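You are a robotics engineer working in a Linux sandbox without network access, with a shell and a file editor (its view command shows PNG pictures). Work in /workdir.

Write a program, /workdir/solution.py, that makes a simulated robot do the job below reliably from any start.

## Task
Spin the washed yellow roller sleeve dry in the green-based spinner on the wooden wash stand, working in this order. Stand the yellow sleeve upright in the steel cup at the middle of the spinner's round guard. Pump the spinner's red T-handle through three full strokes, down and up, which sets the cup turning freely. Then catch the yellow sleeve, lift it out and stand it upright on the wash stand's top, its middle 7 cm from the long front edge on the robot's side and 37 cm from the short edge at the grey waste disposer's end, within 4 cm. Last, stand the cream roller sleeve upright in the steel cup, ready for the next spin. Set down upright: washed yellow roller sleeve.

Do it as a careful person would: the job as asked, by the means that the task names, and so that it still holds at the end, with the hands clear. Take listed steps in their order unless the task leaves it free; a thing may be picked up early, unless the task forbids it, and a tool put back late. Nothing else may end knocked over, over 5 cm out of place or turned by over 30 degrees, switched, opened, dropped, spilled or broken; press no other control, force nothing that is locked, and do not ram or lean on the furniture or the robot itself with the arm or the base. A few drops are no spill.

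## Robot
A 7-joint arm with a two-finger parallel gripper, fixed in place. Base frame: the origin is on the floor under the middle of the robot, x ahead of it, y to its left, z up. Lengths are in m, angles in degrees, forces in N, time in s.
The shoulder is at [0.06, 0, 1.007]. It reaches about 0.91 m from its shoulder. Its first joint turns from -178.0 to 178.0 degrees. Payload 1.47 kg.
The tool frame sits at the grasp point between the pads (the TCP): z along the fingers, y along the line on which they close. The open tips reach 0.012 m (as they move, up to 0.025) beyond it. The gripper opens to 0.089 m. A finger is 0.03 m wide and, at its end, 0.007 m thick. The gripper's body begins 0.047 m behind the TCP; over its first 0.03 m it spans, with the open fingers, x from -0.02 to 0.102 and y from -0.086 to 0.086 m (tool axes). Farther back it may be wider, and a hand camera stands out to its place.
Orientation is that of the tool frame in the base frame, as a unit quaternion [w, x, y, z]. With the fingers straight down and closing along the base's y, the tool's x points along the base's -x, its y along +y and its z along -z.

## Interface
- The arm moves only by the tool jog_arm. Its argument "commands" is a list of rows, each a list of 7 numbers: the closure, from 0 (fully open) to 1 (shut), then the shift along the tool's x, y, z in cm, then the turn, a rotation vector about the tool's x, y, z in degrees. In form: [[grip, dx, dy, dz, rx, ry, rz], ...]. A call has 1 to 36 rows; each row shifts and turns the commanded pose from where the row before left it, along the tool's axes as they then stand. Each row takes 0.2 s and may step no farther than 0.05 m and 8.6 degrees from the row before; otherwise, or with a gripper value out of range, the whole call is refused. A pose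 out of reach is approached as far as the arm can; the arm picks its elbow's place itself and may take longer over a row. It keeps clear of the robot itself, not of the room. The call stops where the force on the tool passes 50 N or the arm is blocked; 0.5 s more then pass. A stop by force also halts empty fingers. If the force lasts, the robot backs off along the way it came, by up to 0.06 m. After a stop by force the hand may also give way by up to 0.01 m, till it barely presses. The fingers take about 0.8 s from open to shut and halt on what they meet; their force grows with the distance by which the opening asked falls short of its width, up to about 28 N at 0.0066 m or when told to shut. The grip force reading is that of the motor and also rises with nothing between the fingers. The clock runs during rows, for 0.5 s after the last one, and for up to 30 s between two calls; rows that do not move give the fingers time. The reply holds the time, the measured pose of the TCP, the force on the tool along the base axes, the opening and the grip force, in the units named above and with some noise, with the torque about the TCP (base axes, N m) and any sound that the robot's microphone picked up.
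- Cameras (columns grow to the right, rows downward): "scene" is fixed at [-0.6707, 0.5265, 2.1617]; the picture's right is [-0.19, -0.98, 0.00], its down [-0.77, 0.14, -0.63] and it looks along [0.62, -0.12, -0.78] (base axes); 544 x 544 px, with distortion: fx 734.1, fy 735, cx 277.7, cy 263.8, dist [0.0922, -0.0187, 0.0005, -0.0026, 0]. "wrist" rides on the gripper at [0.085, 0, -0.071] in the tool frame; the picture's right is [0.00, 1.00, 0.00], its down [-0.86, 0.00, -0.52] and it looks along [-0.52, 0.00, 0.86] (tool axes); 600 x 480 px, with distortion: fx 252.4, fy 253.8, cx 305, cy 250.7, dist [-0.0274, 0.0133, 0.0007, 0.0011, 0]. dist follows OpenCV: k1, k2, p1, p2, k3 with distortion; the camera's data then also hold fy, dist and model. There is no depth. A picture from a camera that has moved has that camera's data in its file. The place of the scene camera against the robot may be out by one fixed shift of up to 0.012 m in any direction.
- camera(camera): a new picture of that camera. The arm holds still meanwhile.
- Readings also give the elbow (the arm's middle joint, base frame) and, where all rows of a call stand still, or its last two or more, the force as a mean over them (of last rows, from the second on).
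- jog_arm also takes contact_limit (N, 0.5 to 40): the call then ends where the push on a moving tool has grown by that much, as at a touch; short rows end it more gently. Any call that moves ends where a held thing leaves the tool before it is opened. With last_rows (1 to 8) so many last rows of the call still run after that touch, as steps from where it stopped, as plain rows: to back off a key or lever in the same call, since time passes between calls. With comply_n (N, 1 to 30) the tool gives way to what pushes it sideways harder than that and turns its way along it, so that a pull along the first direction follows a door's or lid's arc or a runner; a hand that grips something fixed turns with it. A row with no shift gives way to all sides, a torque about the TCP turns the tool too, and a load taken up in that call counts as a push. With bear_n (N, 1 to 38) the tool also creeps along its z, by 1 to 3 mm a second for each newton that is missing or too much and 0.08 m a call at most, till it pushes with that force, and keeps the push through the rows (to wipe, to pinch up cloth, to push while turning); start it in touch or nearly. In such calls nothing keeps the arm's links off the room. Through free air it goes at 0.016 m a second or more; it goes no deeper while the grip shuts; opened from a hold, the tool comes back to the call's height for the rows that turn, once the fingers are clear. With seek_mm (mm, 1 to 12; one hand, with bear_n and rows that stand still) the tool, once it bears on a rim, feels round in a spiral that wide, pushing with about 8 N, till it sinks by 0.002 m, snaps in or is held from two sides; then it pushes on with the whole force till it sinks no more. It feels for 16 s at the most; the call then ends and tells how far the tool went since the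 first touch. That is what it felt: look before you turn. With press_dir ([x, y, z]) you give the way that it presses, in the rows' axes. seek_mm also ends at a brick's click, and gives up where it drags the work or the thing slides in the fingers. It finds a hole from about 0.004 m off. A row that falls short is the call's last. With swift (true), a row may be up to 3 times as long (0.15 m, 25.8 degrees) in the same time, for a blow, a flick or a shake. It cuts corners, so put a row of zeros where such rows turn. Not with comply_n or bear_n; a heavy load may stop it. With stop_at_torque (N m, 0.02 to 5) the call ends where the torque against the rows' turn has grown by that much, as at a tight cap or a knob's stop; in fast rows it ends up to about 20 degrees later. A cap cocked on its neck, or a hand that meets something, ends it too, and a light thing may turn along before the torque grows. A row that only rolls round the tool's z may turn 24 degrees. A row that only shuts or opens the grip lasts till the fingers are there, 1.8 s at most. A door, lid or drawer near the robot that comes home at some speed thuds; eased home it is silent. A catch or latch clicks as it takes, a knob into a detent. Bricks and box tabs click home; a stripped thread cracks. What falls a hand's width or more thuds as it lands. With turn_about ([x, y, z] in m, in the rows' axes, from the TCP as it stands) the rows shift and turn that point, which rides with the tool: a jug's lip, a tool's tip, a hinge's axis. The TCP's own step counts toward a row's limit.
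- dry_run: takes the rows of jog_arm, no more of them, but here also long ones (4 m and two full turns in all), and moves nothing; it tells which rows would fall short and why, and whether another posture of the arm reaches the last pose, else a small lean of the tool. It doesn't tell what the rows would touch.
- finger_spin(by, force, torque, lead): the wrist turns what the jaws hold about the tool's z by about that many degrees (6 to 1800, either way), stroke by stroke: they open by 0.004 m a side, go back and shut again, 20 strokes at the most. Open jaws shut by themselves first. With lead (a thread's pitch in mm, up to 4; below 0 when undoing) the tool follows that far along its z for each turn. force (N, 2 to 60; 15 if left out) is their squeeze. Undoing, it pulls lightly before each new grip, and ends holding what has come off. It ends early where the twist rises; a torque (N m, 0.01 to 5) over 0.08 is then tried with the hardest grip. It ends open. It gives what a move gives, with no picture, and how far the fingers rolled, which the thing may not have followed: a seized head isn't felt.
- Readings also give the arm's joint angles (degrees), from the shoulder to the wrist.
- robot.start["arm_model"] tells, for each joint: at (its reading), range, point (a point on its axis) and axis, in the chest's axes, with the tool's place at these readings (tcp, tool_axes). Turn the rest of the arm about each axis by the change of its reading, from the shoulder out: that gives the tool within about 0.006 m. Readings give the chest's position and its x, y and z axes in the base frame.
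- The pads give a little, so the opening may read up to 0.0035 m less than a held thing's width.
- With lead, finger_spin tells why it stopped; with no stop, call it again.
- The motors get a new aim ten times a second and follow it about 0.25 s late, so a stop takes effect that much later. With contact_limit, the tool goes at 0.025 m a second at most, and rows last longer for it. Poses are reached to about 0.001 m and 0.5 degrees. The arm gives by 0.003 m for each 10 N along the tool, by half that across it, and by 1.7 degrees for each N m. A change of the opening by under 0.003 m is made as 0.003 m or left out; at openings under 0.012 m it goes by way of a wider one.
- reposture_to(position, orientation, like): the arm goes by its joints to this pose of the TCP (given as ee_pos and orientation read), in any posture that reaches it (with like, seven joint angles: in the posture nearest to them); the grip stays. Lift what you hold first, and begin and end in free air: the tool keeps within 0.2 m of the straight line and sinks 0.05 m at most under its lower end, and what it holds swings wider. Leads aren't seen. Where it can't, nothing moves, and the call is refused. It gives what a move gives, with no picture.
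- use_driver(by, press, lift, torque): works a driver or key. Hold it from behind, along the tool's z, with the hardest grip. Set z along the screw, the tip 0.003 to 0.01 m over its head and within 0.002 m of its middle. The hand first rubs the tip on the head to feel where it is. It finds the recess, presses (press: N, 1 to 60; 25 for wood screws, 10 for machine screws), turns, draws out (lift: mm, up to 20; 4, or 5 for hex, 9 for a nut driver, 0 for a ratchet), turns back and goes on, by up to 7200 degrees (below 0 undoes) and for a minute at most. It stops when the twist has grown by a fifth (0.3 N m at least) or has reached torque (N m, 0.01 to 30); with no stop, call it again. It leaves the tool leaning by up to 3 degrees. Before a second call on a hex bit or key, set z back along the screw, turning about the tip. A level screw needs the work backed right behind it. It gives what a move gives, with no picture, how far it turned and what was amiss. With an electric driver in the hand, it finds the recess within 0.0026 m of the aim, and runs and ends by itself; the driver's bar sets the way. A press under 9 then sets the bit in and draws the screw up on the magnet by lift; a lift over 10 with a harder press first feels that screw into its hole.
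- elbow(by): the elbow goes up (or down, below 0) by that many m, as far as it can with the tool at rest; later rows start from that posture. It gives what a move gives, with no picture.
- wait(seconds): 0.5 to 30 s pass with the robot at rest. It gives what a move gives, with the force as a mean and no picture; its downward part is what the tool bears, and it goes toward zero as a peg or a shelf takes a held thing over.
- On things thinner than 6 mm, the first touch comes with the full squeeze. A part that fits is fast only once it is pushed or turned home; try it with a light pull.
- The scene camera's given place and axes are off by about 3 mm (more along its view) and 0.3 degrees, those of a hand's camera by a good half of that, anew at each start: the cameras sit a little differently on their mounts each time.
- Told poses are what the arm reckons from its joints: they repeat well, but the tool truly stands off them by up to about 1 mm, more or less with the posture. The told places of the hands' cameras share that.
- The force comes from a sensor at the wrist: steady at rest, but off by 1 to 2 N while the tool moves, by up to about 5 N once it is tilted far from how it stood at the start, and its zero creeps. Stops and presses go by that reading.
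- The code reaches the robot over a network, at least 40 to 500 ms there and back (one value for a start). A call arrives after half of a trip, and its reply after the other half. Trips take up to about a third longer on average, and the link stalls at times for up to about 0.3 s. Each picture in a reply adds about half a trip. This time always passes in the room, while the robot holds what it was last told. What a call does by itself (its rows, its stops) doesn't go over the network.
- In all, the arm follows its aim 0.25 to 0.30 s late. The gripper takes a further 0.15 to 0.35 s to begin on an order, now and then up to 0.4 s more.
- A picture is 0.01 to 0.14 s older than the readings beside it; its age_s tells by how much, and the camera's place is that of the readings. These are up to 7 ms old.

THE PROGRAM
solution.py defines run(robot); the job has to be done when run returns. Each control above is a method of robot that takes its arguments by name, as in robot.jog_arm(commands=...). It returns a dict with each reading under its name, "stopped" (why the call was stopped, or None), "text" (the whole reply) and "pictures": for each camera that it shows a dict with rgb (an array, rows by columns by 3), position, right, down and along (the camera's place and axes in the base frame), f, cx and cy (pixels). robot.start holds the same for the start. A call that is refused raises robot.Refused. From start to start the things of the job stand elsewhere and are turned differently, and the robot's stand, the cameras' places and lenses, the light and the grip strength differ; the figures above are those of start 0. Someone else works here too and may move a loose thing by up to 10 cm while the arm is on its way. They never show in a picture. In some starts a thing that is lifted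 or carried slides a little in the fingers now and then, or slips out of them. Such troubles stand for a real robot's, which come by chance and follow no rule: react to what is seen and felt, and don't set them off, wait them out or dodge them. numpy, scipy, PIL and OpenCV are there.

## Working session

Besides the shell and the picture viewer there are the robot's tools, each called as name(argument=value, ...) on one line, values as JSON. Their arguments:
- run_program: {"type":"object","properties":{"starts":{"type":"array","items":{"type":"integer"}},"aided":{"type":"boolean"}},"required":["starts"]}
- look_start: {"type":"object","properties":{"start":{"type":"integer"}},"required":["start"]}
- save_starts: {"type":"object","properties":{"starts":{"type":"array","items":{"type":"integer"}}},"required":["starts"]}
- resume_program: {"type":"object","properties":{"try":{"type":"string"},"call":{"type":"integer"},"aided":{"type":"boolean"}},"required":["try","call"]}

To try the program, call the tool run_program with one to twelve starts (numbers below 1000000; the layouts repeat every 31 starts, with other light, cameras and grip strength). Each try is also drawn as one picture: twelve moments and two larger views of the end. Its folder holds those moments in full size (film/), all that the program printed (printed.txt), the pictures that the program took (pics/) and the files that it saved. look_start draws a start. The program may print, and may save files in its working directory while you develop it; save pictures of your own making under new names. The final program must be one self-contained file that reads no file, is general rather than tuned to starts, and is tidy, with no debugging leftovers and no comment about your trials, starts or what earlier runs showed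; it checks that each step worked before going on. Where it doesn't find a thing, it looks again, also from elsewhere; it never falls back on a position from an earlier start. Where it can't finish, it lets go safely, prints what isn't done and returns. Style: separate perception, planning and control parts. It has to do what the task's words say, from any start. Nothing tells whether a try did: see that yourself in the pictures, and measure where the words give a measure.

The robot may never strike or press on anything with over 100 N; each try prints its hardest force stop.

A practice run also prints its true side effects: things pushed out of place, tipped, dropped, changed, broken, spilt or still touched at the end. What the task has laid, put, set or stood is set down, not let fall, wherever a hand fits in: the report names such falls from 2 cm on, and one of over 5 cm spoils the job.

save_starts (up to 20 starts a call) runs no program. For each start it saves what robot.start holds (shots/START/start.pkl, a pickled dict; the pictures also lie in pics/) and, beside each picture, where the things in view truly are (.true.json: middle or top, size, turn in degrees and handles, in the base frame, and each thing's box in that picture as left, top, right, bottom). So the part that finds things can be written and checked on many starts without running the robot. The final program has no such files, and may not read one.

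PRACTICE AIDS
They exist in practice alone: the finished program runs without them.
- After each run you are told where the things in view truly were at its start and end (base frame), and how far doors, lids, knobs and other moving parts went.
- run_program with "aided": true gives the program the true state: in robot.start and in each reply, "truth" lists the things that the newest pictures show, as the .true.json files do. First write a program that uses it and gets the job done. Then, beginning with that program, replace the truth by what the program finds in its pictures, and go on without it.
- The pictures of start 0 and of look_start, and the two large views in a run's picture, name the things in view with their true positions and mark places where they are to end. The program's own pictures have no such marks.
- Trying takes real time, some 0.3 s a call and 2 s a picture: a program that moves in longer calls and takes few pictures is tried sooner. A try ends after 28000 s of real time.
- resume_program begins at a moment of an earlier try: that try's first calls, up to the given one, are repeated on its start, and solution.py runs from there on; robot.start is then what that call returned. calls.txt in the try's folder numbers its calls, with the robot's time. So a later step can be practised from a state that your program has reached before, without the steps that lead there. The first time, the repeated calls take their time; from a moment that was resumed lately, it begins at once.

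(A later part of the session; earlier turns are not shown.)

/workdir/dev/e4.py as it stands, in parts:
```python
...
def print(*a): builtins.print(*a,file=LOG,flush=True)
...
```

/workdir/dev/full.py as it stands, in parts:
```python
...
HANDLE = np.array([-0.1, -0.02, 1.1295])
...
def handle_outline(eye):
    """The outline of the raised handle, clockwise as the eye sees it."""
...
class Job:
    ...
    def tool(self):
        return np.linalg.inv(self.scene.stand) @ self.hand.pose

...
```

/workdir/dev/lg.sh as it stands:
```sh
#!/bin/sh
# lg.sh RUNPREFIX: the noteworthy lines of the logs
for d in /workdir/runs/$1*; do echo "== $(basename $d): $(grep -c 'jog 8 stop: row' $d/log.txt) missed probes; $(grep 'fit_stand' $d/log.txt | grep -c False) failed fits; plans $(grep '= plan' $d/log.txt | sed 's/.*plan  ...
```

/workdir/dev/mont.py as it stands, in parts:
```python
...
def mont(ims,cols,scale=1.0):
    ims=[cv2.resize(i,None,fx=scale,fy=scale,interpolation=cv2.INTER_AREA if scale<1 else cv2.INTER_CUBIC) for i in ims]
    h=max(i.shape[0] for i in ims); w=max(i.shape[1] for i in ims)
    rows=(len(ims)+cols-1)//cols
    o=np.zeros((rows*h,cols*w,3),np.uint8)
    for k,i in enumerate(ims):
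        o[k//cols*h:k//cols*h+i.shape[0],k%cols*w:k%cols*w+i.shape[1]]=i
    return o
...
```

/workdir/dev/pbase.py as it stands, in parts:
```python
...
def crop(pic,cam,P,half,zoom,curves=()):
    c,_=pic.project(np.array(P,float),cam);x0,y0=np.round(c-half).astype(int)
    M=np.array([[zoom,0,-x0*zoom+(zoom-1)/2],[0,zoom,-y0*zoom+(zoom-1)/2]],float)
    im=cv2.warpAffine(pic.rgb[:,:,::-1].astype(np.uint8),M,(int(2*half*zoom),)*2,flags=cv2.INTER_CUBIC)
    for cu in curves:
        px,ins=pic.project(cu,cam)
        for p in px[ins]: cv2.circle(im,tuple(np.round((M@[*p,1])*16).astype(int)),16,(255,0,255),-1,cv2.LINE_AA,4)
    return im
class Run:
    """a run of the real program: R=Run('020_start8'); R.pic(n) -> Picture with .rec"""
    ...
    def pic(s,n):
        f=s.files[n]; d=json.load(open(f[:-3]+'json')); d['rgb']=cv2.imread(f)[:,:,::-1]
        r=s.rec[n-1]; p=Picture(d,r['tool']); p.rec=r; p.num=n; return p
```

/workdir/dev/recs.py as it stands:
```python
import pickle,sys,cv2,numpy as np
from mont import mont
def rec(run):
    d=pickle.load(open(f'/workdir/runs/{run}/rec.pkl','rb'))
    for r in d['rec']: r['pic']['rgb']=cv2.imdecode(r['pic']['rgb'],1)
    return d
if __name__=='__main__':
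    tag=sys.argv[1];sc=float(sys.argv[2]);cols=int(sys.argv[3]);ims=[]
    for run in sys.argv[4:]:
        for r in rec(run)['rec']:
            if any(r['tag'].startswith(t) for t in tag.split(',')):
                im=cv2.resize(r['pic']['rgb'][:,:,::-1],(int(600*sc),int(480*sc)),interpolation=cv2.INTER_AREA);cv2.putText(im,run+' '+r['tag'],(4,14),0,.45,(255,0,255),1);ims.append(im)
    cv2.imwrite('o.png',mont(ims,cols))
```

```bash
cd /workdir; cat dev/src/c_plan.py
```

```text
# ======================================================================================
# Planning
# ======================================================================================

def box(x, y, z):
    """An upright solid: middle (3), half sizes (3) and the radius of its upright edges."""
    return [np.mean(x), np.mean(y), np.mean(z), np.ptp(x) / 2, np.ptp(y) / 2, np.ptp(z) / 2, 0]


def post(middle, radius, z):
    return [middle[0], middle[1], np.mean(z), 0, 0, np.ptp(z) / 2, radius]


def distance(points, solids):
    """From points (..., 3) to the nearest solid; 0 inside one."""
    x, y, z = np.moveaxis(points.astype(np.float32), -1, 0).copy()
    least = np.full(x.shape, 9, np.float32)
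    for cx, cy, cz, hx, hy, hz, round_off in np.asarray(solids, np.float32):
        dx, dy = np.maximum(np.abs(x - cx) - hx, 0), np.maximum(np.abs(y - cy) - hy, 0)
        flat = np.maximum(np.sqrt(dx * dx + dy * dy) - round_off, 0)
        tall = np.maximum(np.abs(z - cz) - hz, 0)
        np.minimum(least, flat * flat + tall * tall, out=least)
    return np.sqrt(least)


def sleeve_solid(foot):
    return post(foot, 0.03, (foot[2], foot[2] + SLEEVE_HEIGHT))


HANDLE_SOLID = box(HANDLE[0] + np.array([-1, 1]) * HANDLE_RADIUS,
                   HANDLE[1] + np.array([-1, 1]) * HANDLE_HALF,
                   HANDLE[2] + np.array([-1, 1]) * HANDLE_RADIUS)
PLUNGER = [HANDLE_SOLID, post(HANDLE, BARREL_RADIUS, (TOP_Z, HANDLE[2]))]
HEATER = [box((-0.355, -0.045), (-0.058, 0.22), (1.337, 1.8)),
          box((-0.28, -0.24), (-0.08, 0), (1.385, 1.425)),       # its knob
          box((-0.105, -0.075), (-0.068, 0), (1.395, 1.435))]    # its switch
FURNITURE = HEATER + [
    box((-0.4, 0.4), (-0.2, 0.2), (0, TOP_Z + 0.015)),           # stand, with the tools on it
    box(BASE_X, BASE_Y, (TOP_Z, BASE_Z)),
    post(CUP, GUARD_RADIUS + 0.001, (TOP_Z, GUARD_Z)),
    post(DISPOSER, 0.1, (TOP_Z, 1.18)),
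    box((0.1, 0.2), (-0.045, 0.005), (0.97, 1.03)),              # the disposer's outlet
    box((-2, 2), (0.15, 1), (0, 3)),                             # wall and pipes
    box((0.4, 2), (-0.2, 1), (0, 3)),                            # side wall, behind the doorway
    box((0.4, 2), (-2, -1.07), (0, 3)),                          # and before it
    box((0.58, 2), (-0.28, 0), (0, 3)),                          # open door
    box((-1.2, -0.46), (-0.45, 0.2), (0, 0.92)),                 # sink
    box((-0.9, -0.55), (-0.1, 0.2), (0, 1.3)),                   # tap
]

# The room that sleeves may take up as long as their places are not known.
UNSEEN = box((-0.42, 0.2), (-0.22, 0.1), (TOP_Z, 1.14))

# The robot's own stand, mast and head, in its base frame.
ROBOT_BODY = [post((-0.11, 0.175), 0.035, (0.7, 1.55)), box((-0.14, -0.02), (0.07, 0.28), (1.48, 1.6)),
              box((-0.16, 0.165), (-0.13, 0.235), (0, 0.745)), post((0.06, 0), 0.055, (0.7, 0.95))]

# The arm's links with all joints at zero, from the shoulder: joint, two ends and radius.
LINKS = [(0, (0, -0.075, 0), (0, 0.075, 0), 0.053),
         (1, (0, 0.07, 0.03), (0, 0, 0.17), 0.052),
         (2, (0, 0, 0.17), (0.04, -0.06, 0.28), 0.05),
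         (2, (0.0525, -0.07, 0.293), (0.0525, 0.075, 0.293), 0.052),
         (3, (0.0525, 0.075, 0.293), (-0.025, 0.06, 0.36), 0.047),
         (3, (-0.025, 0.06, 0.36), (-0.025, 0, 0.43), 0.047),
         (4, (-0.025, 0, 0.43), (-0.025, -0.055, 0.58), 0.043),
         (4, (-0.025, -0.055, 0.6355), (-0.025, 0.025, 0.6355), 0.045),
         (5, (-0.025, 0, 0.6355), (-0.101, 0, 0.6355), 0.047),
         (5, (-0.101, 0, 0.6355), (-0.101, 0, 0.68), 0.041)]
HAND_HULL = np.array([(0, -0.045, -0.005, 0.025), (0, 0.045, -0.005, 0.025), (0, -0.05, -0.06, 0.038),
                      (0, 0.05, -0.06, 0.038), (-0.005, 0, -0.11, 0.055), (0, 0, -0.16, 0.043),
                      (0.085, 0, -0.085, 0.025)])


def hand_spheres(gap):
    """The hand as spheres (x, y, z, radius) in the tool frame."""
    spheres = [(0, 0, -0.15, 0.042), (0, 0, -0.185, 0.042), (0, 0, -0.22, 0.042),
               (-0.04, 0, -0.095, 0.025), (-0.04, 0, -0.115, 0.025),
               (0.088, 0, -0.083, 0.021), (0.065, 0, -0.102, 0.01), (0.048, 0, -0.115, 0.01)]
    tip = 0.025 - 0.013 * (gap / OPEN_GAP) ** 2 - 0.006
    for side in (-1, 1):
        y = side * gap / 2
        spheres += [(x, y + side * 0.004, z, 0.008) for x in (-0.009, 0.009) for z in (tip, tip - 0.022)]
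        spheres += [(0, y + side * 0.014, -0.04, 0.018), (0, y + side * 0.02, -0.06, 0.02),
                    (0, side * 0.055, -0.085, 0.015), (0, side * 0.015, -0.125, 0.037)]
        spheres += [(0, side * y, -0.069, 0.023) for y in (0.012, 0.035)]
        spheres += [(0, side * y, -0.095, 0.03) for y in (0.01, 0.028)]
    return np.array(spheres)


def sleeve_spheres(sleeve):
    """A sleeve with this pose (origin at its foot, z along it) as spheres."""
    around = np.arange(8) * np.pi / 4
    ends = [vectors(0.026 * np.cos(around), 0.026 * np.sin(around), z) for z in (0.004, SLEEVE_HEIGHT - 0.004)]
    core = vectors(0, 0, np.linspace(0.03, SLEEVE_HEIGHT - 0.03, 7))
    return np.column_stack([carry(sleeve, np.concatenate(ends + [core])), [0.004] * 16 + [0.03] * 7])


OPEN_HAND = hand_spheres(OPEN_GAP)


def tool_room(starts, ends, spheres, solids):
    """The least room that spheres which ride on the tool have on straight moves."""
    far = np.linalg.norm(ends[:, :3, 3] - starts[:, :3, 3], axis=1).max()
    wide = np.linalg.norm(turn_between(starts, ends), axis=1).max()
    shares = np.linspace(0, 1, int(np.ceil(max(far / 0.02, wide / 0.15))) + 1)
    poses = blend(starts[:, None], ends[:, None], shares)
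    middles = spheres[:, :3] @ np.swapaxes(poses[..., :3, :3], -1, -2) + poses[..., None, :3, 3]
    return (distance(middles, solids) - spheres[:, 3]).min((1, 2))


class Arm:
    """The arm's kinematics and bulk, in the base frame, for many postures (n, 7) at once."""

    def __init__(self, start):
        model = start["arm_model"]
        chest = pose(np.array(start["chest axes"]).T, start["chest position"])
        self.at, self.limits = np.radians(model["at"]), np.radians(model["range"])
        self.points = carry(chest, np.array(model["point"]))
        axes = np.array(model["axis"]) @ chest[:3, :3].T
        self.axes = axes / np.linalg.norm(axes, axis=1, keepdims=True)
        self.cross = np.cross(np.eye(3), self.axes[:, None])
        tool_axes = Rotation.from_matrix(np.array(model["tool_axes"]).T).as_matrix()
        self.tool = chest @ pose(tool_axes, model["tcp"])

        upright = np.linalg.inv(self.links(np.zeros((1, 7)))[0])
        spheres = [(link, *carry(upright[link], self.points[0] + middle), radius)
                   for link, a, b, radius in LINKS
                   for middle in np.linspace(a, b, int(np.linalg.norm(np.subtract(a, b)) / 0.055) + 2)]
        spheres += [(6, *carry(self.tool, sphere[:3]), sphere[3]) for sphere in HAND_HULL]
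        spheres = np.array(spheres)
        self.link, self.middles, self.radii = spheres[:, 0].astype(int), spheres[:, 1:4], spheres[:, 4]
        self.pairs = np.nonzero(self.link[None] - np.maximum(self.link[:, None], 1) >= 3)

    def links(self, joints):
        """How each link has moved from where it stood at the model's readings."""
        change = (joints - self.at)[..., None, None]
        axes = np.eye(3) + np.sin(change) * self.cross + (1 - np.cos(change)) * (self.cross @ self.cross)
        moves = pose(axes, self.points - np.einsum("nkij,kj->nki", axes, self.points))
        for k in range(1, 7):
            moves[:, k] = moves[:, k - 1] @ moves[:, k]
        return moves

    def track(self, joints, goals):
        """The smallest joint step that takes the tool to nearby goals, as jogging does."""
        for _ in range(2):
            moves = self.links(joints)
            tool = moves[:, 6] @ self.tool
            axes = np.einsum("nkij,kj->nki", moves[..., :3, :3], self.axes)
            points = np.einsum("nkij,kj->nki", moves[..., :3, :3], self.points) + moves[..., :3, 3]
            effect = np.concatenate([np.cross(axes, tool[:, None, :3, 3] - points), axes], 2)
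            twist = np.cross(tool[:, :3, :3], goals[:, :3, :3], axis=1).sum(2) / 2
            error = np.concatenate([goals[:, :3, 3] - tool[:, :3, 3], twist], 1)
            gram = np.swapaxes(effect, 1, 2) @ effect + 2e-5 * np.eye(6)
            joints = joints + (effect @ np.linalg.solve(gram, error[..., None]))[..., 0]
        return joints, np.linalg.norm(error[:, :3], axis=1)

    def spheres(self, joints):
        moves = self.links(joints)[:, self.link]
        return np.einsum("nkij,kj->nki", moves[..., :3, :3], self.middles) + moves[..., :3, 3]

    def own_room(self, middles):
        """The least room between the arm's parts, and between them and the robot's body."""
        a, b = self.pairs
        middles = middles.astype(np.float32)
        square = (middles ** 2).sum(2)
        apart = square[:, a] + square[:, b] - 2 * (middles @ np.swapaxes(middles, 1, 2))[:, a, b]
        moving = self.link >= 2
        return np.minimum((np.sqrt(np.abs(apart)) - self.radii[a] - self.radii[b]).min(1),
                          (distance(middles[:, moving], ROBOT_BODY) - self.radii[moving]).min(1))


class Stage(NamedTuple):
    """A free move of the tool, and after it one of the routes (n, k, 4, 4)."""
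    routes: np.ndarray
    merits: np.ndarray
    solids: list
    held: Optional[np.ndarray] = None      # the pose of a carried sleeve in the tool frame


class Branches:
    """States of the arm that a search has reached, with the poses that lead there."""

    def __init__(self):
        self.joints, self.poses = np.zeros((0, 7)), np.zeros((0, 4, 4))
        self.grades, self.costs, self.ways = np.zeros(0), np.zeros(0), []

    def add(self, joints, poses, grades, costs, ways):
        self.joints, self.poses = np.concatenate([self.joints, joints]), np.concatenate([self.poses, poses])
        self.grades, self.costs = np.append(self.grades, grades), np.append(self.costs, costs)
        self.ways += ways

    def promise(self):
        """Scores that favour states with good grades, short ways and few others like them."""
        cells = np.round(np.column_stack([self.poses[:, :3, 3] / 0.12, self.joints[:, 2::2] / 0.7]))
        _, cell, crowd = np.unique(cells, axis=0, return_inverse=True, return_counts=True)
        return 5 * self.grades - 0.1 * self.costs - np.log(crowd[cell.ravel()])


class Planner:
    """Finds straight tool moves that the arm can follow with room to spare.

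    Moves are graded: 1 means all the room that is wished for, 0 a touch or a joint's limit.
    """
    ARM_ROOM, OWN_ROOM, JOINT_ROOM = 0.04, 0.025, np.radians(14)
    EMPTY_ROOM, CARRY_ROOM = 0.035, 0.025
    GOOD, USABLE, BATCH, ROUNDS = 0.85, 0.35, 200, 30

    def __init__(self, arm, stand, random):
        self.arm, self.stand, self.random = arm, stand, random

    def widened(self, solids, joints, by):
        """The solids, each grown by as much as leaves the arm in this posture its room."""
        middles = carry(np.linalg.inv(self.stand), self.arm.spheres(joints[None])[0])
        spare = [(distance(middles, [solid]) - self.arm.radii).min() - self.ARM_ROOM for solid in solids]
        return list(solids + np.outer(np.clip(0.7 * np.array(spare), 0, by), [0, 0, 0, 0, 0, 1, 1]))

    def margins(self, joints, solids):
        """The grades (n, 9) of postures: for the room round the arm, within it and at each joint."""
        arm, links = self.arm, self.arm.link < 6
        middles = arm.spheres(joints)
        room = distance(carry(np.linalg.inv(self.stand), middles[:, links]), solids) - arm.radii[links]
        to_limit = np.minimum(joints - arm.limits[:, 0], arm.limits[:, 1] - joints)
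        return np.column_stack([room.min(1) / self.ARM_ROOM, arm.own_room(middles) / self.OWN_ROOM,
                                to_limit / self.JOINT_ROOM])

    def follow(self, joints, starts, ends, solids):
        """The postures at the end of straight moves, and the grades of these moves for the arm.

        A margin that a move widens does not count against it, so the arm can leave a tight spot.
        """
        joints, grades, first = joints.copy(), np.ones(len(joints)), self.margins(joints, solids)
        far = np.linalg.norm(ends[:, :3, 3] - starts[:, :3, 3], axis=1)
        wide = np.linalg.norm(turn_between(starts, ends), axis=1)
        counts = np.ceil(np.maximum(np.maximum(far / 0.03, wide / 0.13), 1))
        for step in range(1, int(counts.max()) + 1):
            live = np.nonzero((grades > 0.2) & (counts >= step))[0]
            if not len(live):
                break
            goals = self.stand @ blend(starts[live], ends[live], step / counts[live])
            moved, miss = self.arm.track(joints[live], goals)
            margins = self.margins(moved, solids)
            margins[margins > first[live] + 0.02] = 1
            pace = np.abs(moved - joints[live]).max(1)
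            grades[live] = np.min([grades[live], margins.min(1), (0.55 - pace) / 0.25, 2 - miss / 0.01], 0)
            joints[live] = moved
        return joints, grades

    def follow_routes(self, joints, routes, solids):
        """As follow, for routes (n, k, 4, 4) that the tool stands at the beginning of."""
        joints, grades = joints.copy(), np.ones(len(routes))
        for leg in range(routes.shape[1] - 1):
            live = np.nonzero(grades > 0.2)[0]
            if len(live):
                joints[live], got = self.follow(joints[live], routes[live, leg], routes[live, leg + 1], solids)
                grades[live] = np.minimum(grades[live], got)
        return joints, grades

    def travel(self, joints, starts, ends, stage):
        """As follow, for free moves, where the hand and its load need room too."""
        spheres, wished = OPEN_HAND, self.EMPTY_ROOM
        if stage.held is not None:
            spheres, wished = loaded_hand(stage.held), self.CARRY_ROOM
        joints, grades = self.follow(joints, starts, ends, stage.solids)
        live = np.nonzero(grades > 0.2)[0]
        if len(live):
            starts, ends = starts[live], ends[live]
            wished = np.clip(tool_room(starts, starts, spheres, stage.solids), 0.01, wished)
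            grades[live] = np.minimum(grades[live], tool_room(starts, ends, spheres, stage.solids) / wished)
        return joints, grades

    def draw(self, scores):
        weights = np.exp(scores - scores.max())
        return self.random.choice(len(scores), self.BATCH, p=weights / weights.sum())

    def try_routes(self, stage, tree, next_tree):
        nodes, picks = self.draw(tree.promise()), self.draw(6 * stage.merits)
        routes = stage.routes[picks]
        arrived, grades = self.travel(tree.joints[nodes], tree.poses[nodes], routes[:, 0], stage)
        costs = (tree.costs[nodes] + np.linalg.norm(arrived - tree.joints[nodes], axis=1)
                 + 8 * np.linalg.norm(np.diff(routes[:, :, :3, 3], axis=1), axis=2).sum(1))
        live = grades > self.USABLE
        arrived[live], got = self.follow_routes(arrived[live], routes[live], stage.solids)
        grades[live] = np.minimum(grades[live], got)
        keep = np.nonzero(grades > self.USABLE)[0]
        shortfall = stage.merits.max() - stage.merits[picks]
        grades = np.min([grades, tree.grades[nodes], 1 - 1.5 * shortfall], 0)
        next_tree.add(arrived[keep], routes[keep, -1], grades[keep], (costs + 10 * shortfall)[keep],
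                      [tree.ways[nodes[k]] + [routes[k]] for k in keep])

    def grow(self, stage, tree):
        """Adds random moves, which lead round things and also shift the arm's posture."""
        random, count = self.random, self.BATCH
        nodes = self.draw(tree.promise())
        vias = blend(tree.poses[nodes], stage.routes[self.draw(6 * stage.merits), 0], random.uniform(0, 1, count))
        if stage.held is None:
            vias[:, :3, :3] = vias[:, :3, :3] @ turn(random.normal(0, [0.45, 0.45, 1.0], (count, 3)))
            vias[:, :3, 3] += random.normal(0, 0.1, (count, 3))
            vias[:, 2, 3] = np.maximum(vias[:, 2, 3], 1.1)
        else:
            vias[:, :3, :3] = turn(vectors(0, 0, random.normal(0, 0.35, count))) @ vias[:, :3, :3]
            vias[:, :3, 3] += random.normal(0, 0.05, (count, 3))
            level = random.random(count) < 0.5
            vias[level, 2, 3] = tree.poses[nodes[level], 2, 3]
        arrived, grades = self.travel(tree.joints[nodes], tree.poses[nodes], vias, stage)
        spheres = OPEN_HAND if stage.held is None else loaded_hand(stage.held)
        grades = np.min([grades, tree.grades[nodes], tool_room(vias, vias, spheres, stage.solids) / 0.025], 0)
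        keep = np.nonzero(grades > self.USABLE)[0]
        costs = tree.costs[nodes] + 1 + np.linalg.norm(arrived - tree.joints[nodes], axis=1)
        tree.add(arrived[keep], vias[keep], grades[keep], costs[keep],
                 [tree.ways[nodes[k]] + [vias[k]] for k in keep])

    def plan(self, joints, tool, stages):
        """For each stage the poses of its free move and the chosen route."""
        trees = [Branches() for _ in range(len(stages) + 1)]
        trees[0].add(joints[None], tool[None], 1, 0, [[]])
        done = trees[-1]
        for round_ in range(self.ROUNDS):
            for stage, tree, next_tree in zip(stages, trees, trees[1:]):
                if tree.ways:
                    self.try_routes(stage, tree, next_tree)
                    self.grow(stage, tree)
            if done.ways and round_ > 0 and done.grades.max() > self.GOOD - 0.015 * round_:
                break
        if not done.ways:
            raise NoWay("the arm has no clear way")
        best = np.argmax(done.grades - 0.015 * done.costs)
        self.info = (round_, done.grades[best], done.costs[best])
        chosen, way = [], []
        for item in done.ways[best]:
            if item.ndim == 2:
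                way.append(item)
            else:
                chosen.append((way, item))
                way = []
        return chosen


def side_axes(pitch, yaw, camera_side=-1):
    """Tool axes that point at the wall, down by pitch and turned by yaw; camera below or above."""
    pitch, yaw = np.broadcast_arrays(np.radians(pitch), np.radians(yaw))
    ahead, up = vectors(-np.sin(yaw), np.cos(yaw), 0), np.array([0, 0, 1])
    z = ahead * np.cos(pitch)[..., None] - up * np.sin(pitch)[..., None]
    x = (ahead * np.sin(pitch)[..., None] + up * np.cos(pitch)[..., None]) * np.asarray(camera_side)[..., None]
    return np.stack([x, np.cross(z, x), z], -1)


GRIP_PITCH, GRIP_GAP = 25, 0.039
# The pose of a freshly gripped sleeve in the tool frame.
GRIP = np.linalg.inv(pose(side_axes(GRIP_PITCH, 0), [0, -0.006, 0.195]))
HOVER = 0.01
OVER_CUP_Z, OVER_GUARD_Z, OVER_SLEEVE_Z = CUP_RIM_Z + 0.016, GUARD_Z + 0.024, TOP_Z + SLEEVE_HEIGHT + 0.026


def loaded_hand(held):
    return np.concatenate([hand_spheres(GRIP_GAP), sleeve_spheres(held)])


def holding(foot, yaw):
    """The tool's poses that stand a held sleeve upright with its foot there."""
    return pose(turn(vectors(0, 0, np.radians(yaw))), foot) @ np.linalg.inv(GRIP)


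def carrying(tool, held, sleeve):
    """The tool's pose that brings a held sleeve to a pose, leaning it back if the heater is in the hand's way.

    A slight turn is left out, because the arm shifts more exactly than it turns.
    """
    leans = np.radians(np.arange(13))
    goals = sleeve @ pose(turn(vectors(leans, 0, 0)), np.zeros(3)) @ np.linalg.inv(held)
    room = tool_room(blend(tool, goals, 0.5), goals, hand_spheres(GRIP_GAP), HEATER)
    best = np.argmax(np.minimum(room, 0.013) - 0.01 * leans)
    if room[best] < 0.007:
        raise Setback("the sleeve has slid too far to be carried on")
    if np.linalg.norm(turn_between(tool, goals[best])) < 0.02:
        return shifted(tool, (sleeve - tool @ held)[:3, 3])
    return goals[best]


def backed_off(poses, back, up):
    ahead = poses[..., :3, 2] * [1, 1, 0]
    ahead = ahead / np.linalg.norm(ahead, axis=-1, keepdims=True)
    return shifted(poses, vectors(0, 0, up) - ahead * np.asarray(back)[..., None])


def best_routes(poses, merits):
    keep = merits > merits.max() - 0.35
    return np.stack(poses, 1)[keep], merits[keep]


def table_routes(random, foot, solids, leeway):
    """Routes that take a sleeve off the top (before it, at it, lifted) and their merits.

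    With leeway, the sleeve may stand that far from the foot where this gives more room.
    """
    count = 800
    yaw, astray = random.uniform(-85, 85, count), leeway * random.choice([0, 0, 0.5, 1], count)
    bearing = random.uniform(0, 2 * np.pi, count)
    at = holding(foot + vectors(astray * np.cos(bearing), astray * np.sin(bearing), 0), yaw)
    before = backed_off(at, random.uniform(0.07, 0.11, count), random.uniform(0.01, 0.09, count))
    lift = random.choice([TOP_Z + 0.06, OVER_GUARD_Z, OVER_SLEEVE_Z], count, p=[0.2, 0.4, 0.4]) - TOP_Z
    lifted = shifted(at, vectors(0, 0, lift))
    room = np.min([tool_room(before, at, OPEN_HAND, solids),
                   tool_room(at, lifted, hand_spheres(GRIP_GAP), solids),
                   tool_room(lifted, lifted, loaded_hand(GRIP), solids)], 0)
    return best_routes([before, at, lifted], np.minimum(room / 0.03, 1) - 0.05 * (yaw / 85) ** 2 - 8 * astray)


def cup_routes(random, solids):
    """Routes that take a sleeve from the cup (before it, at it, above, beside, outside, lifted)."""
    count = 2500
    yaw = random.uniform(-60, 60, count)
    at = holding([*CUP, CUP_FLOOR_Z], yaw)
    before = backed_off(at, random.uniform(0.07, 0.12, count), random.uniform(0.02, 0.08, count))
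    above = shifted(at, [0, 0, OVER_CUP_Z - CUP_FLOOR_Z])
    beside = backed_off(above, random.uniform(0.02, 0.035, count), OVER_GUARD_Z - OVER_CUP_Z)
    bearing, reach = random.uniform(-1.5, 1.5, count), random.uniform(0.05, 0.16, count)
    outer = shifted(beside, vectors(reach * np.sin(bearing), -reach * np.cos(bearing), 0))
    lifted = shifted(outer, vectors(0, 0, random.choice([0, OVER_SLEEVE_Z - OVER_GUARD_Z], count, p=[0.25, 0.75])))
    hand = hand_spheres(GRIP_GAP)
    room = np.min([tool_room(before, at, OPEN_HAND, solids), tool_room(at, above, hand, solids),
                   tool_room(above, beside, hand, solids),
                   tool_room(beside, outer, loaded_hand(GRIP), solids),
                   tool_room(outer, lifted, loaded_hand(GRIP), solids)], 0)
    merits = np.minimum(room / 0.02, 1) - 0.05 * (yaw / 60) ** 2
    return best_routes([before, at, above, beside, outer, lifted], merits)


def sleeve_routes(random, foot, solids, leeway=0.0):
    return cup_routes(random, solids) if in_cup(foot) else table_routes(random, foot, solids, leeway)


def pump_routes(random, solids):
    """Routes that push the handle with the level edge of the shut fingertips, and their merits.

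    The poses are: before it, over it, pushed down, over it and before it.
    """
    count = 3000
    pitch, yaw = random.uniform(35, 75, count), random.uniform(-45, 50, count)
    side, along = random.choice([-1, 1], count), random.uniform(-0.025, 0.015, count)
    axes = side_axes(pitch, yaw) @ turn(vectors(0, 0, side * np.pi / 2))
    lowest_edge = (axes @ vectors(0, -side * FINGER_THICKNESS, FINGER_REACH)[..., None])[..., 0]
    over = pose(axes, HANDLE + vectors(0, along, HANDLE_RADIUS + HOVER) - lowest_edge)
    before, down = shifted(over, -0.05 * axes[:, :, 2]), shifted(over, [0, 0, -HOVER - STROKE])
    room = np.min([tool_room(before, before, OPEN_HAND, solids + PLUNGER),
                   tool_room(before, over, hand_spheres(0), solids),
                   tool_room(over, down, hand_spheres(0), solids)], 0)
    merits = (np.minimum(room / 0.025, 1) - 0.15 * (yaw / 50) ** 2 - 0.05 * ((along + 0.005) / 0.02) ** 2
              - 0.1 * ((75 - pitch) / 40) ** 2)
    return best_routes([before, over, down, over, before], merits)


def rising_routes(random, tool):
    """Poses close to the tool's that are clear of wherever a sleeve may stand, and their merits."""
    shifts = random.uniform([-0.04, -0.12, 0.02], [0.04, 0, 0.2], (400, 3))
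    poses = shifted(tool, shifts)
    room = tool_room(poses, poses, OPEN_HAND, FURNITURE + [UNSEEN])
    return best_routes([poses], np.minimum(room / 0.025, 1) - np.linalg.norm(shifts * [3, 1, 0.5], axis=1))


WORK_AREA = np.array([(x, -0.17, z) for x in (-0.38, 0.1) for z in (TOP_Z, 1.13)]
                     + [(-0.34, 0.07, GUARD_Z), (-0.1, 0.03, 1.14), (*CUP, CUP_FLOOR_Z + SLEEVE_HEIGHT)])
SPINNER = np.array([(x, y, z) for x in (-0.345, -0.09) for y in (-0.11, 0.07) for z in (BASE_Z, 1.1)] + [HANDLE])


def view_routes(random, camera, targets, solids, reach, elevation, azimuth):
    """Tool poses from which the hand's camera shows all the targets, and their merits."""
    count = 4000
    pitch, yaw = random.uniform(*elevation, count), random.uniform(*azimuth, count)
    gaze = side_axes(pitch, yaw)
    roll = random.choice([0, np.pi], count) + random.normal(0, 0.6, count)
    axes = gaze @ turn(vectors(0, 0, roll)) @ turn(random.normal([0, 0.17, 0], [0.15, 0.15, 0], (count, 3)))
    middle = (targets.min(0) + targets.max(0)) / 2
    eyes = middle - gaze[:, :, 2] * random.uniform(*reach, (count, 1))
    poses = pose(axes, eyes - axes @ camera[:3, 3])
    seen = (targets - eyes[:, None]) @ (axes @ camera[:3, :3])
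    right, down = seen[..., 0] / seen[..., 2], seen[..., 1] / seen[..., 2]
    poses = poses[((seen[..., 2] > 0) & (np.abs(right) < 1.05) & (down > -0.9) & (down < 0.15)).all(1)]
    if not len(poses):
        raise NoWay("the hand's camera has no place to look from")
    return best_routes([poses], np.minimum(tool_room(poses, poses, OPEN_HAND, solids) / 0.04, 1))
```

```bash
cd /workdir; dev/lg.sh 026_; grep -E 'stroke|handle_is_up|jog' runs/026_start151/log.txt | grep -B12 -A12 'handle_is_up' | head -80
```

```text
== 026_start142: 0 missed probes; 0 failed fits; plans 0.9710 0.9798  minshare 0.74 0.91  search 0.8305 0.8644  ncc 0.53 sq 4.0 5.0  slide -0.1 Fmax 22.4
== 026_start144: 2 missed probes; 0 failed fits; plans 0.9600 0.9616  minshare 0.89 0.91  search 0.8000 0.8706  ncc 0.26 sq 2.8 4.0  slide -1.9 Fmax 35.4
 168.3 c79      ! grip Setback('the fingers missed the yellow sleeve')
 168.3 c79    ! transfer Setback('the fingers missed the yellow sleeve')
== 026_start145: 0 missed probes; 0 failed fits; plans 0.9595 0.9652  minshare 0.87 0.88  search 0.8706 0.8706  ncc 0.70 sq 3.9 6.4  slide -0.2 Fmax 20.1
== 026_start147: 0 missed probes; 0 failed fits; plans 0.9183 0.9448  minshare 0.92 0.94  search 0.9176 0.9294  ncc 0.76 sq 4.2 5.6  slide -0.0 Fmax 15.3
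== 026_start148: 0 missed probes; 0 failed fits; plans 0.9337 0.9436  minshare 0.79 0.91  search 0.8644 0.9059  ncc 0.42 sq 3.5 5.3  slide -0.5 Fmax 22.4
== 026_start149: 0 missed probes; 0 failed fits; plans 0.8828 0.9918  minshare 0.96 0.98  search 0.8824 0.9059  ncc 0.56 sq 4.5 5.4  slide -1.0 Fmax 25.5
== 026_start150: 0 missed probes; 0 failed fits; plans 0.8547 0.9103  minshare 0.96 1.00  search 0.8644 0.8983  ncc 0.67 sq 3.8 5.1  slide -1.6 Fmax 22.1
== 026_start151: 0 missed probes; 0 failed fits; plans 0.8387 0.8952  minshare 0.75 0.76  search 0.7765 0.7882  ncc 0.45 sq 2.9 4.7  slide -1.2 Fmax 26.5
  80.9 c43      = handle_is_up pic16 False [[-0.0017], 24, 8] (0.0s)
  80.9 c44      = handle_is_up pic17 False [[-0.0019], 24, 7] (0.0s)
  80.9 c45      = handle_is_up pic18 False [[-0.0021], 24, 8] (0.0s)
  80.9 c45    ! stroke Setback('the handle is not seen back at the top')
 104.9 c57      = handle_is_up pic20 False [[-0.0037], 24, 8] (0.0s)
 104.9 c58      = handle_is_up pic21 False [[-0.0019], 24, 7] (0.0s)
 111.3 c63      = handle_is_up pic23 False [[-0.0019], 24, 6] (0.0s)
 117.4 c68      = handle_is_up pic25 False [[-0.0022], 24, 7] (0.0s)
 117.4 c69      = handle_is_up pic26 False [[-0.0036], 24, 8] (0.0s)
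 117.4 c70      = handle_is_up pic27 False [[-0.0046], 24, 9] (0.0s)
 117.4 c70    ! stroke Setback('the handle is not seen back at the top')
== 026_start152: 12 missed probes; 0 failed fits; plans 0.7668 0.9381  minshare 0.75 0.91  search 0.7627 0.8941  ncc 0.61 sq 2.7 5.5  slide -20.2 Fmax 30.3
== 026_start153: 0 missed probes; 0 failed fits; plans 0.9311 0.9429  minshare 0.83 0.92  search 0.8235 0.8814  ncc 0.77 sq 2.1 4.5  slide -0.5 Fmax 21.2
== 026_start154: 0 missed probes; 0 failed fits; plans 0.9710 0.9766  minshare 0.92 0.94  search 0.8588 0.9059  ncc 0.71 sq 2.2 4.7  slide -1.8 Fmax 27.2
== 026_start96: 3 missed probes; 0 failed fits; plans 0.8575 0.8971  minshare 0.96 0.97  search 0.8706 0.8706  ncc 0.71 sq 2.3 4.5  slide -4.8 Fmax 26.9
  51.9 c31            jog 8 stop:  F [ 0.1 -0.3 -0.3] z 1.21 []
  54.2 c32            jog 18 stop: row 17: touch F [-0.2 -0.3  0.5] z 1.1494 []
  75.0 c39    > stroke 1.1622 0.0800
  75.0 c40        jog 9 stop:  F [-3.3 -3.7 18.9] z 1.097 []
  77.5 c41        jog 4 stop:  F [-5.5 -6.5 22.6] z 1.0815 ['heard: thud']
  80.9 c43      = handle_is_up pic16 False [[-0.0017], 24, 8] (0.0s)
  80.9 c44      = handle_is_up pic17 False [[-0.0019], 24, 7] (0.0s)
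  80.9 c45      = handle_is_up pic18 False [[-0.0021], 24, 8] (0.0s)
  80.9 c45    ! stroke Setback('the handle is not seen back at the top')
  97.7 c52    > stroke 1.1627 0.0800
  97.7 c53        jog 9 stop:  F [-2.9 -2.7 18.3] z 1.0989 []
 100.2 c54        jog 5 stop:  F [-2.6 -3.3 21.8] z 1.0825 ['heard: thud']
 101.9 c55        jog 2 stop:  F [-4.  -5.2 26.5] z 1.0817 []
 104.9 c57      = handle_is_up pic20 False [[-0.0037], 24, 8] (0.0s)
 104.9 c58      = handle_is_up pic21 False [[-0.0019], 24, 7] (0.0s)
 104.9 c59      = handle_is_up pic22 True [[-0.004], 24, 10] (0.0s)
 104.9 c59    = stroke [0.0992, 0.0810] (0.2s)
 106.7 c60    > stroke 1.1627 0.0992
 106.7 c61        jog 10 stop:  F [-2.5 -3.3 21.6] z 1.0817 ['heard: thud']
 111.3 c63      = handle_is_up pic23 False [[-0.0019], 24, 6] (0.0s)
 111.3 c64      = handle_is_up pic24 True [[-0.0033], 24, 11] (0.0s)
 111.3 c64    = stroke [0.1002, 0.0810] (0.1s)
 112.8 c65    > stroke 1.1627 0.1002
 112.8 c66        jog 10 stop:  F [-5.4 -7.6 24. ] z 1.0814 ['heard: thud']
 117.4 c68      = handle_is_up pic25 False [[-0.0022], 24, 7] (0.0s)
 117.4 c69      = handle_is_up pic26 False [[-0.0036], 24, 8] (0.0s)
 117.4 c70      = handle_is_up pic27 False [[-0.0046], 24, 9] (0.0s)
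 117.4 c70    ! stroke Setback('the handle is not seen back at the top')
 137.1 c78    > stroke 1.1633 0.0800
 137.1 c79        jog 9 stop:  F [-0.3 -4.7 18.3] z 1.0987 []
 139.6 c80        jog 4 stop:  F [-1.1 -6.1 21.9] z 1.0825 ['heard: thud']
 143.0 c82      = handle_is_up pic29 True [[-0.0012], 24, 16] (0.0s)
 143.0 c82    = stroke [0.0984, 0.0808] (0.1s)
 188.1 c108           jog 10 stop: row 8: touch F [ 0.3 -0.4  0.8] z 1.0955 []
 234.6 c133           jog 8 stop:  F [0.1 0.1 0.2] z 1.2091 []
 236.9 c134           jog 18 stop: row 17: touch F [ 0.1 -0.1  0.8] z 1.1489 []
```

```bash
cd /workdir/dev; export OMP_NUM_THREADS=1 OPENBLAS_NUM_THREADS=1; cat pp.py pbase.py; python pp.py 026_start151 16,20,25,29 1 2 d; grep -h handle_is_up ../runs/02[126]_*/log.txt | sed 's/.*pic[0-9]* //' | awk '{print $1,$2,$3,$4}' | sort -t, -k3 -n | awk '{print}' | head -150 | tr '\n' ';'
```

```text
from pbase import *
R=Run(sys.argv[1]);ims=[]
for n in map(int,sys.argv[2].split(',')):
    p=R.pic(n);im=p.rgb[:,:,::-1].astype(np.uint8).copy();r=p.rec
    if r['held'] is not None and n<len(R.rec) and R.rec[n]['held'] is not None and len(sys.argv)>5:
        S=R.rec[n]['held'][1]
        for z in (0,.05,.1,.15):
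            px,v=p.project(carry(S,arc([0,0,z],.03,np.pi,2*np.pi,12)),r['mount'])
            for q in px[v]: cv2.circle(im,tuple(np.round(q*16).astype(int)),16,(255,0,255),-1,cv2.LINE_AA,4)
    im=im[::-1,::-1].copy();cv2.putText(im,str(n),(5,22),0,0.7,(0,255,255),2);ims.append(im)
cv2.imwrite('/workdir/dev/o.png',mont(ims,int(sys.argv[4]),float(sys.argv[3])))
import sys,time,pickle,glob,os,json
exec(open('/workdir/dev/src/a_head.py').read()+open('/workdir/dev/src/b1_picture.py').read()+open('/workdir/dev/src/b2_fit.py').read()+open('/workdir/dev/src/b3_models.py').read()+open('/workdir/dev/src/c_plan.py').read())
from recs import rec
from mont import mont
np.set_printoptions(precision=3,suppress=True,linewidth=190)
RUNS=sorted(os.path.basename(os.path.dirname(p)) for p in glob.glob('/workdir/runs/01[345]_*/rec.pkl'))
def toolof(d): w,x,y,z=d['orientation'];return pose(Rotation.from_quat([x,y,z,w]).as_matrix(),d['ee_pos'])
def draw(pic,lines,zoom=2,box=None):
    im=cv2.resize(pic.rgb[:,:,::-1].astype(np.uint8),None,fx=zoom,fy=zoom,interpolation=cv2.INTER_CUBIC)
    for l in lines:
        if l.picture is not pic: continue
        m,_,n,v=l.pieces()
        for p,q in zip(m[v],n[v]): cv2.circle(im,tuple(np.round(((p+.5)*zoom-.5)*16).astype(int)),20,{'edge':(255,0,255),'ridge':(255,0,0)}.get(l.look,(0,255,255)),-1,cv2.LINE_AA,4)
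    return im
def crop(pic,cam,P,half,zoom,curves=()):
    c,_=pic.project(np.array(P,float),cam);x0,y0=np.round(c-half).astype(int)
    M=np.array([[zoom,0,-x0*zoom+(zoom-1)/2],[0,zoom,-y0*zoom+(zoom-1)/2]],float)
    im=cv2.warpAffine(pic.rgb[:,:,::-1].astype(np.uint8),M,(int(2*half*zoom),)*2,flags=cv2.INTER_CUBIC)
    for cu in curves:
        px,ins=pic.project(cu,cam)
        for p in px[ins]: cv2.circle(im,tuple(np.round((M@[*p,1])*16).astype(int)),16,(255,0,255),-1,cv2.LINE_AA,4)
    return im
class Run:
    """a run of the real program: R=Run('020_start8'); R.pic(n) -> Picture with .rec"""
    def __init__(s,name):
        s.dir='/workdir/runs/'+name; s.rec=pickle.load(open(s.dir+'/rec.pkl','rb'))
        s.files=sorted(glob.glob(s.dir+'/pics/*_wrist.png'),key=lambda f:int(os.path.basename(f).split('_')[0]))
    def pic(s,n):
        f=s.files[n]; d=json.load(open(f[:-3]+'json')); d['rgb']=cv2.imread(f)[:,:,::-1]
        r=s.rec[n-1]; p=Picture(d,r['tool']); p.rec=r; p.num=n; return p
False [[-0.0019], 24, 6];False [[-0.0019], 24, 7];False [[-0.0019], 24, 7];False [[-0.0022], 24, 7];False [[-0.0017], 24, 8];False [[-0.0021], 24, 8];False [[-0.0036], 24, 8];False [[-0.0037], 24, 8];False [[-0.0046], 24, 9];True [[-0.004], 24, 10];True [[-0.0033], 24, 11];True [[-0.0017], 24, 15];True [[-0.0017], 24, 15];True [[-0.0003], 24, 16];True [[-0.0003], 24, 16];True [[-0.0009], 24, 16];True [[-0.0011], 24, 16];True [[-0.0011], 24, 16];True [[-0.0012], 24, 16];True [[-0.0013], 24, 16];True [[-0.0014], 24, 16];True [[-0.0014], 24, 16];True [[-0.0014], 24, 16];True [[-0.001], 24, 16];True [[-0.001], 24, 16];True [[-0.], 24, 16];True [[0.0013], 24, 16];True [[-0.0003], 24, 17];True [[-0.0009], 24, 17];True [[0.0003], 24, 17];True [[0.0004], 24, 17];True [[0.0011], 24, 17];True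 [[-0.0001], 24, 18];True [[-0.0002], 24, 18];True [[0.0012], 24, 18];True [[-0.0001], 24, 19];True [[-0.0002], 24, 19];True [[-0.0003], 24, 19];True [[-0.0003], 24, 19];True [[-0.0004], 24, 19];True [[-0.0005], 24, 19];True [[-0.0005], 24, 19];True [[-0.], 24, 19];True [[0.0001], 24, 19];True [[0.0001], 24, 19];True [[0.0001], 24, 19];True [[0.0002], 24, 19];True [[0.0002], 24, 19];True [[0.0003], 24, 19];True [[0.0003], 24, 19];True [[0.0003], 24, 19];True [[0.0004], 24, 19];True [[0.0004], 24, 19];True [[0.0005], 24, 19];True [[0.0005], 24, 19];True [[0.0005], 24, 19];True [[0.0006], 24, 19];True [[0.0007], 24, 19];True [[0.0007], 24, 19];True [[0.0007], 24, 19];True [[0.0008], 24, 19];True [[0.001], 24, 19];True [[0.001], 24, 19];True [[0.], 24, 19];True [[-0.0001], 24, 20];True [[-0.0001], 24, 20];True [[-0.0002], 24, 20];True [[-0.0003], 24, 20];True [[-0.0005], 24, 20];True [[-0.0006], 24, 20];True [[-0.0006], 24, 20];True [[-0.0008], 24, 20];True [[-0.0008], 24, 20];True [[-0.], 24, 20];True [[0.0001], 24, 20];True [[0.0001], 24, 20];True [[0.0002], 24, 20];True [[0.0003], 24, 20];True [[0.0006], 24, 20];True [[0.0009], 24, 20];True [[0.0017], 24, 20];True [[0.0017], 24, 20];True [[0.0019], 24, 20];True [[-0.0001], 24, 21];True [[-0.0001], 24, 21];True [[-0.0001], 24, 21];True [[0.0002], 24, 21];True [[0.0003], 24, 21];True [[0.0004], 24, 21];True [[0.0005], 24, 21];True [[0.0007], 24, 21];True [[0.], 24, 21];True [[-0.0003], 24, 22];True [[-0.0006], 24, 22];True [[0.0015], 24, 22];True [[0.002], 24, 22];True [[0.], 24, 22];True [[-0.0003], 24, 23];True [[-0.0014], 24, 23];True [[-0.0015], 24, 23];True [[-0.002], 24, 23];True [[-0.], 24, 23];True [[0.0001], 24, 23];True [[0.0002], 24, 23];True [[-0.0002], 24, 24];True [[-0.0005], 24, 24];True [[-0.0005], 24, 24];True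 [[0.], 24, 24];
```

View /workdir/dev/o.png

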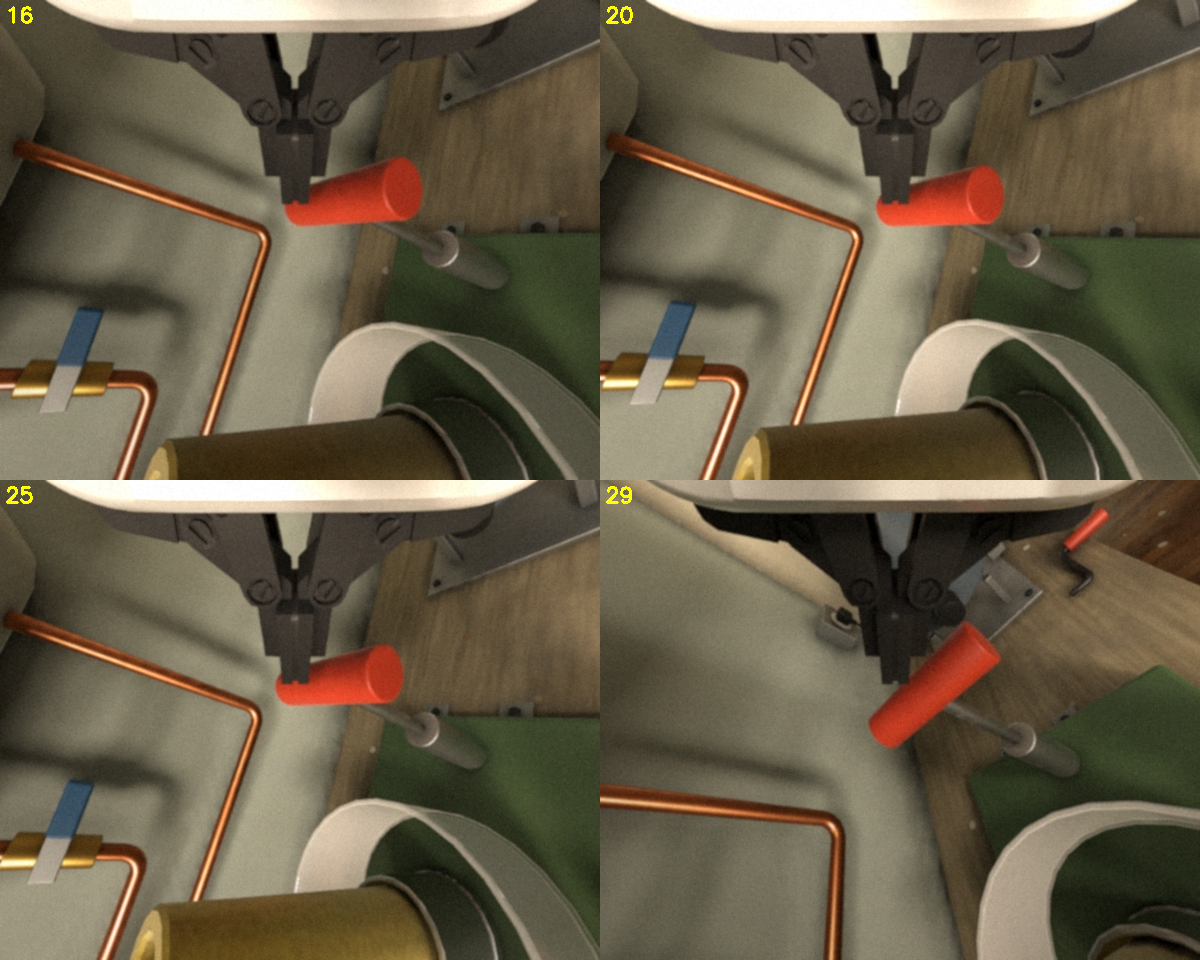

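```bash
cd /workdir/dev; export OMP_NUM_THREADS=1 OPENBLAS_NUM_THREADS=1; cat > h1.py <<'E'
from pbase import *
R=Run(sys.argv[1]);ims=[]
for n in map(int,sys.argv[2].split(',')):
    p=R.pic(n);r=p.rec
    cam=np.linalg.inv(r['stand'])@p.tool@r['mount']
    o=handle_outline(cam[:3,3])
    print(n,cam[:3,3]-HANDLE, (np.linalg.inv(r['stand'])@p.tool)[:3,3]-HANDLE)
    ims.append(crop(p,cam,HANDLE,100,3,[o]))
cv2.imwrite('o.png',mont(ims,2,1))
E
python h1.py 026_start151 16,20,25,29
```

```text
16 [-0.046 -0.103  0.081] [ 0.007 -0.017  0.042]
20 [-0.046 -0.11   0.084] [ 0.007 -0.025  0.043]
25 [-0.046 -0.11   0.084] [ 0.006 -0.025  0.043]
29 [-0.098 -0.057  0.087] [-0.004 -0.025  0.044]
```

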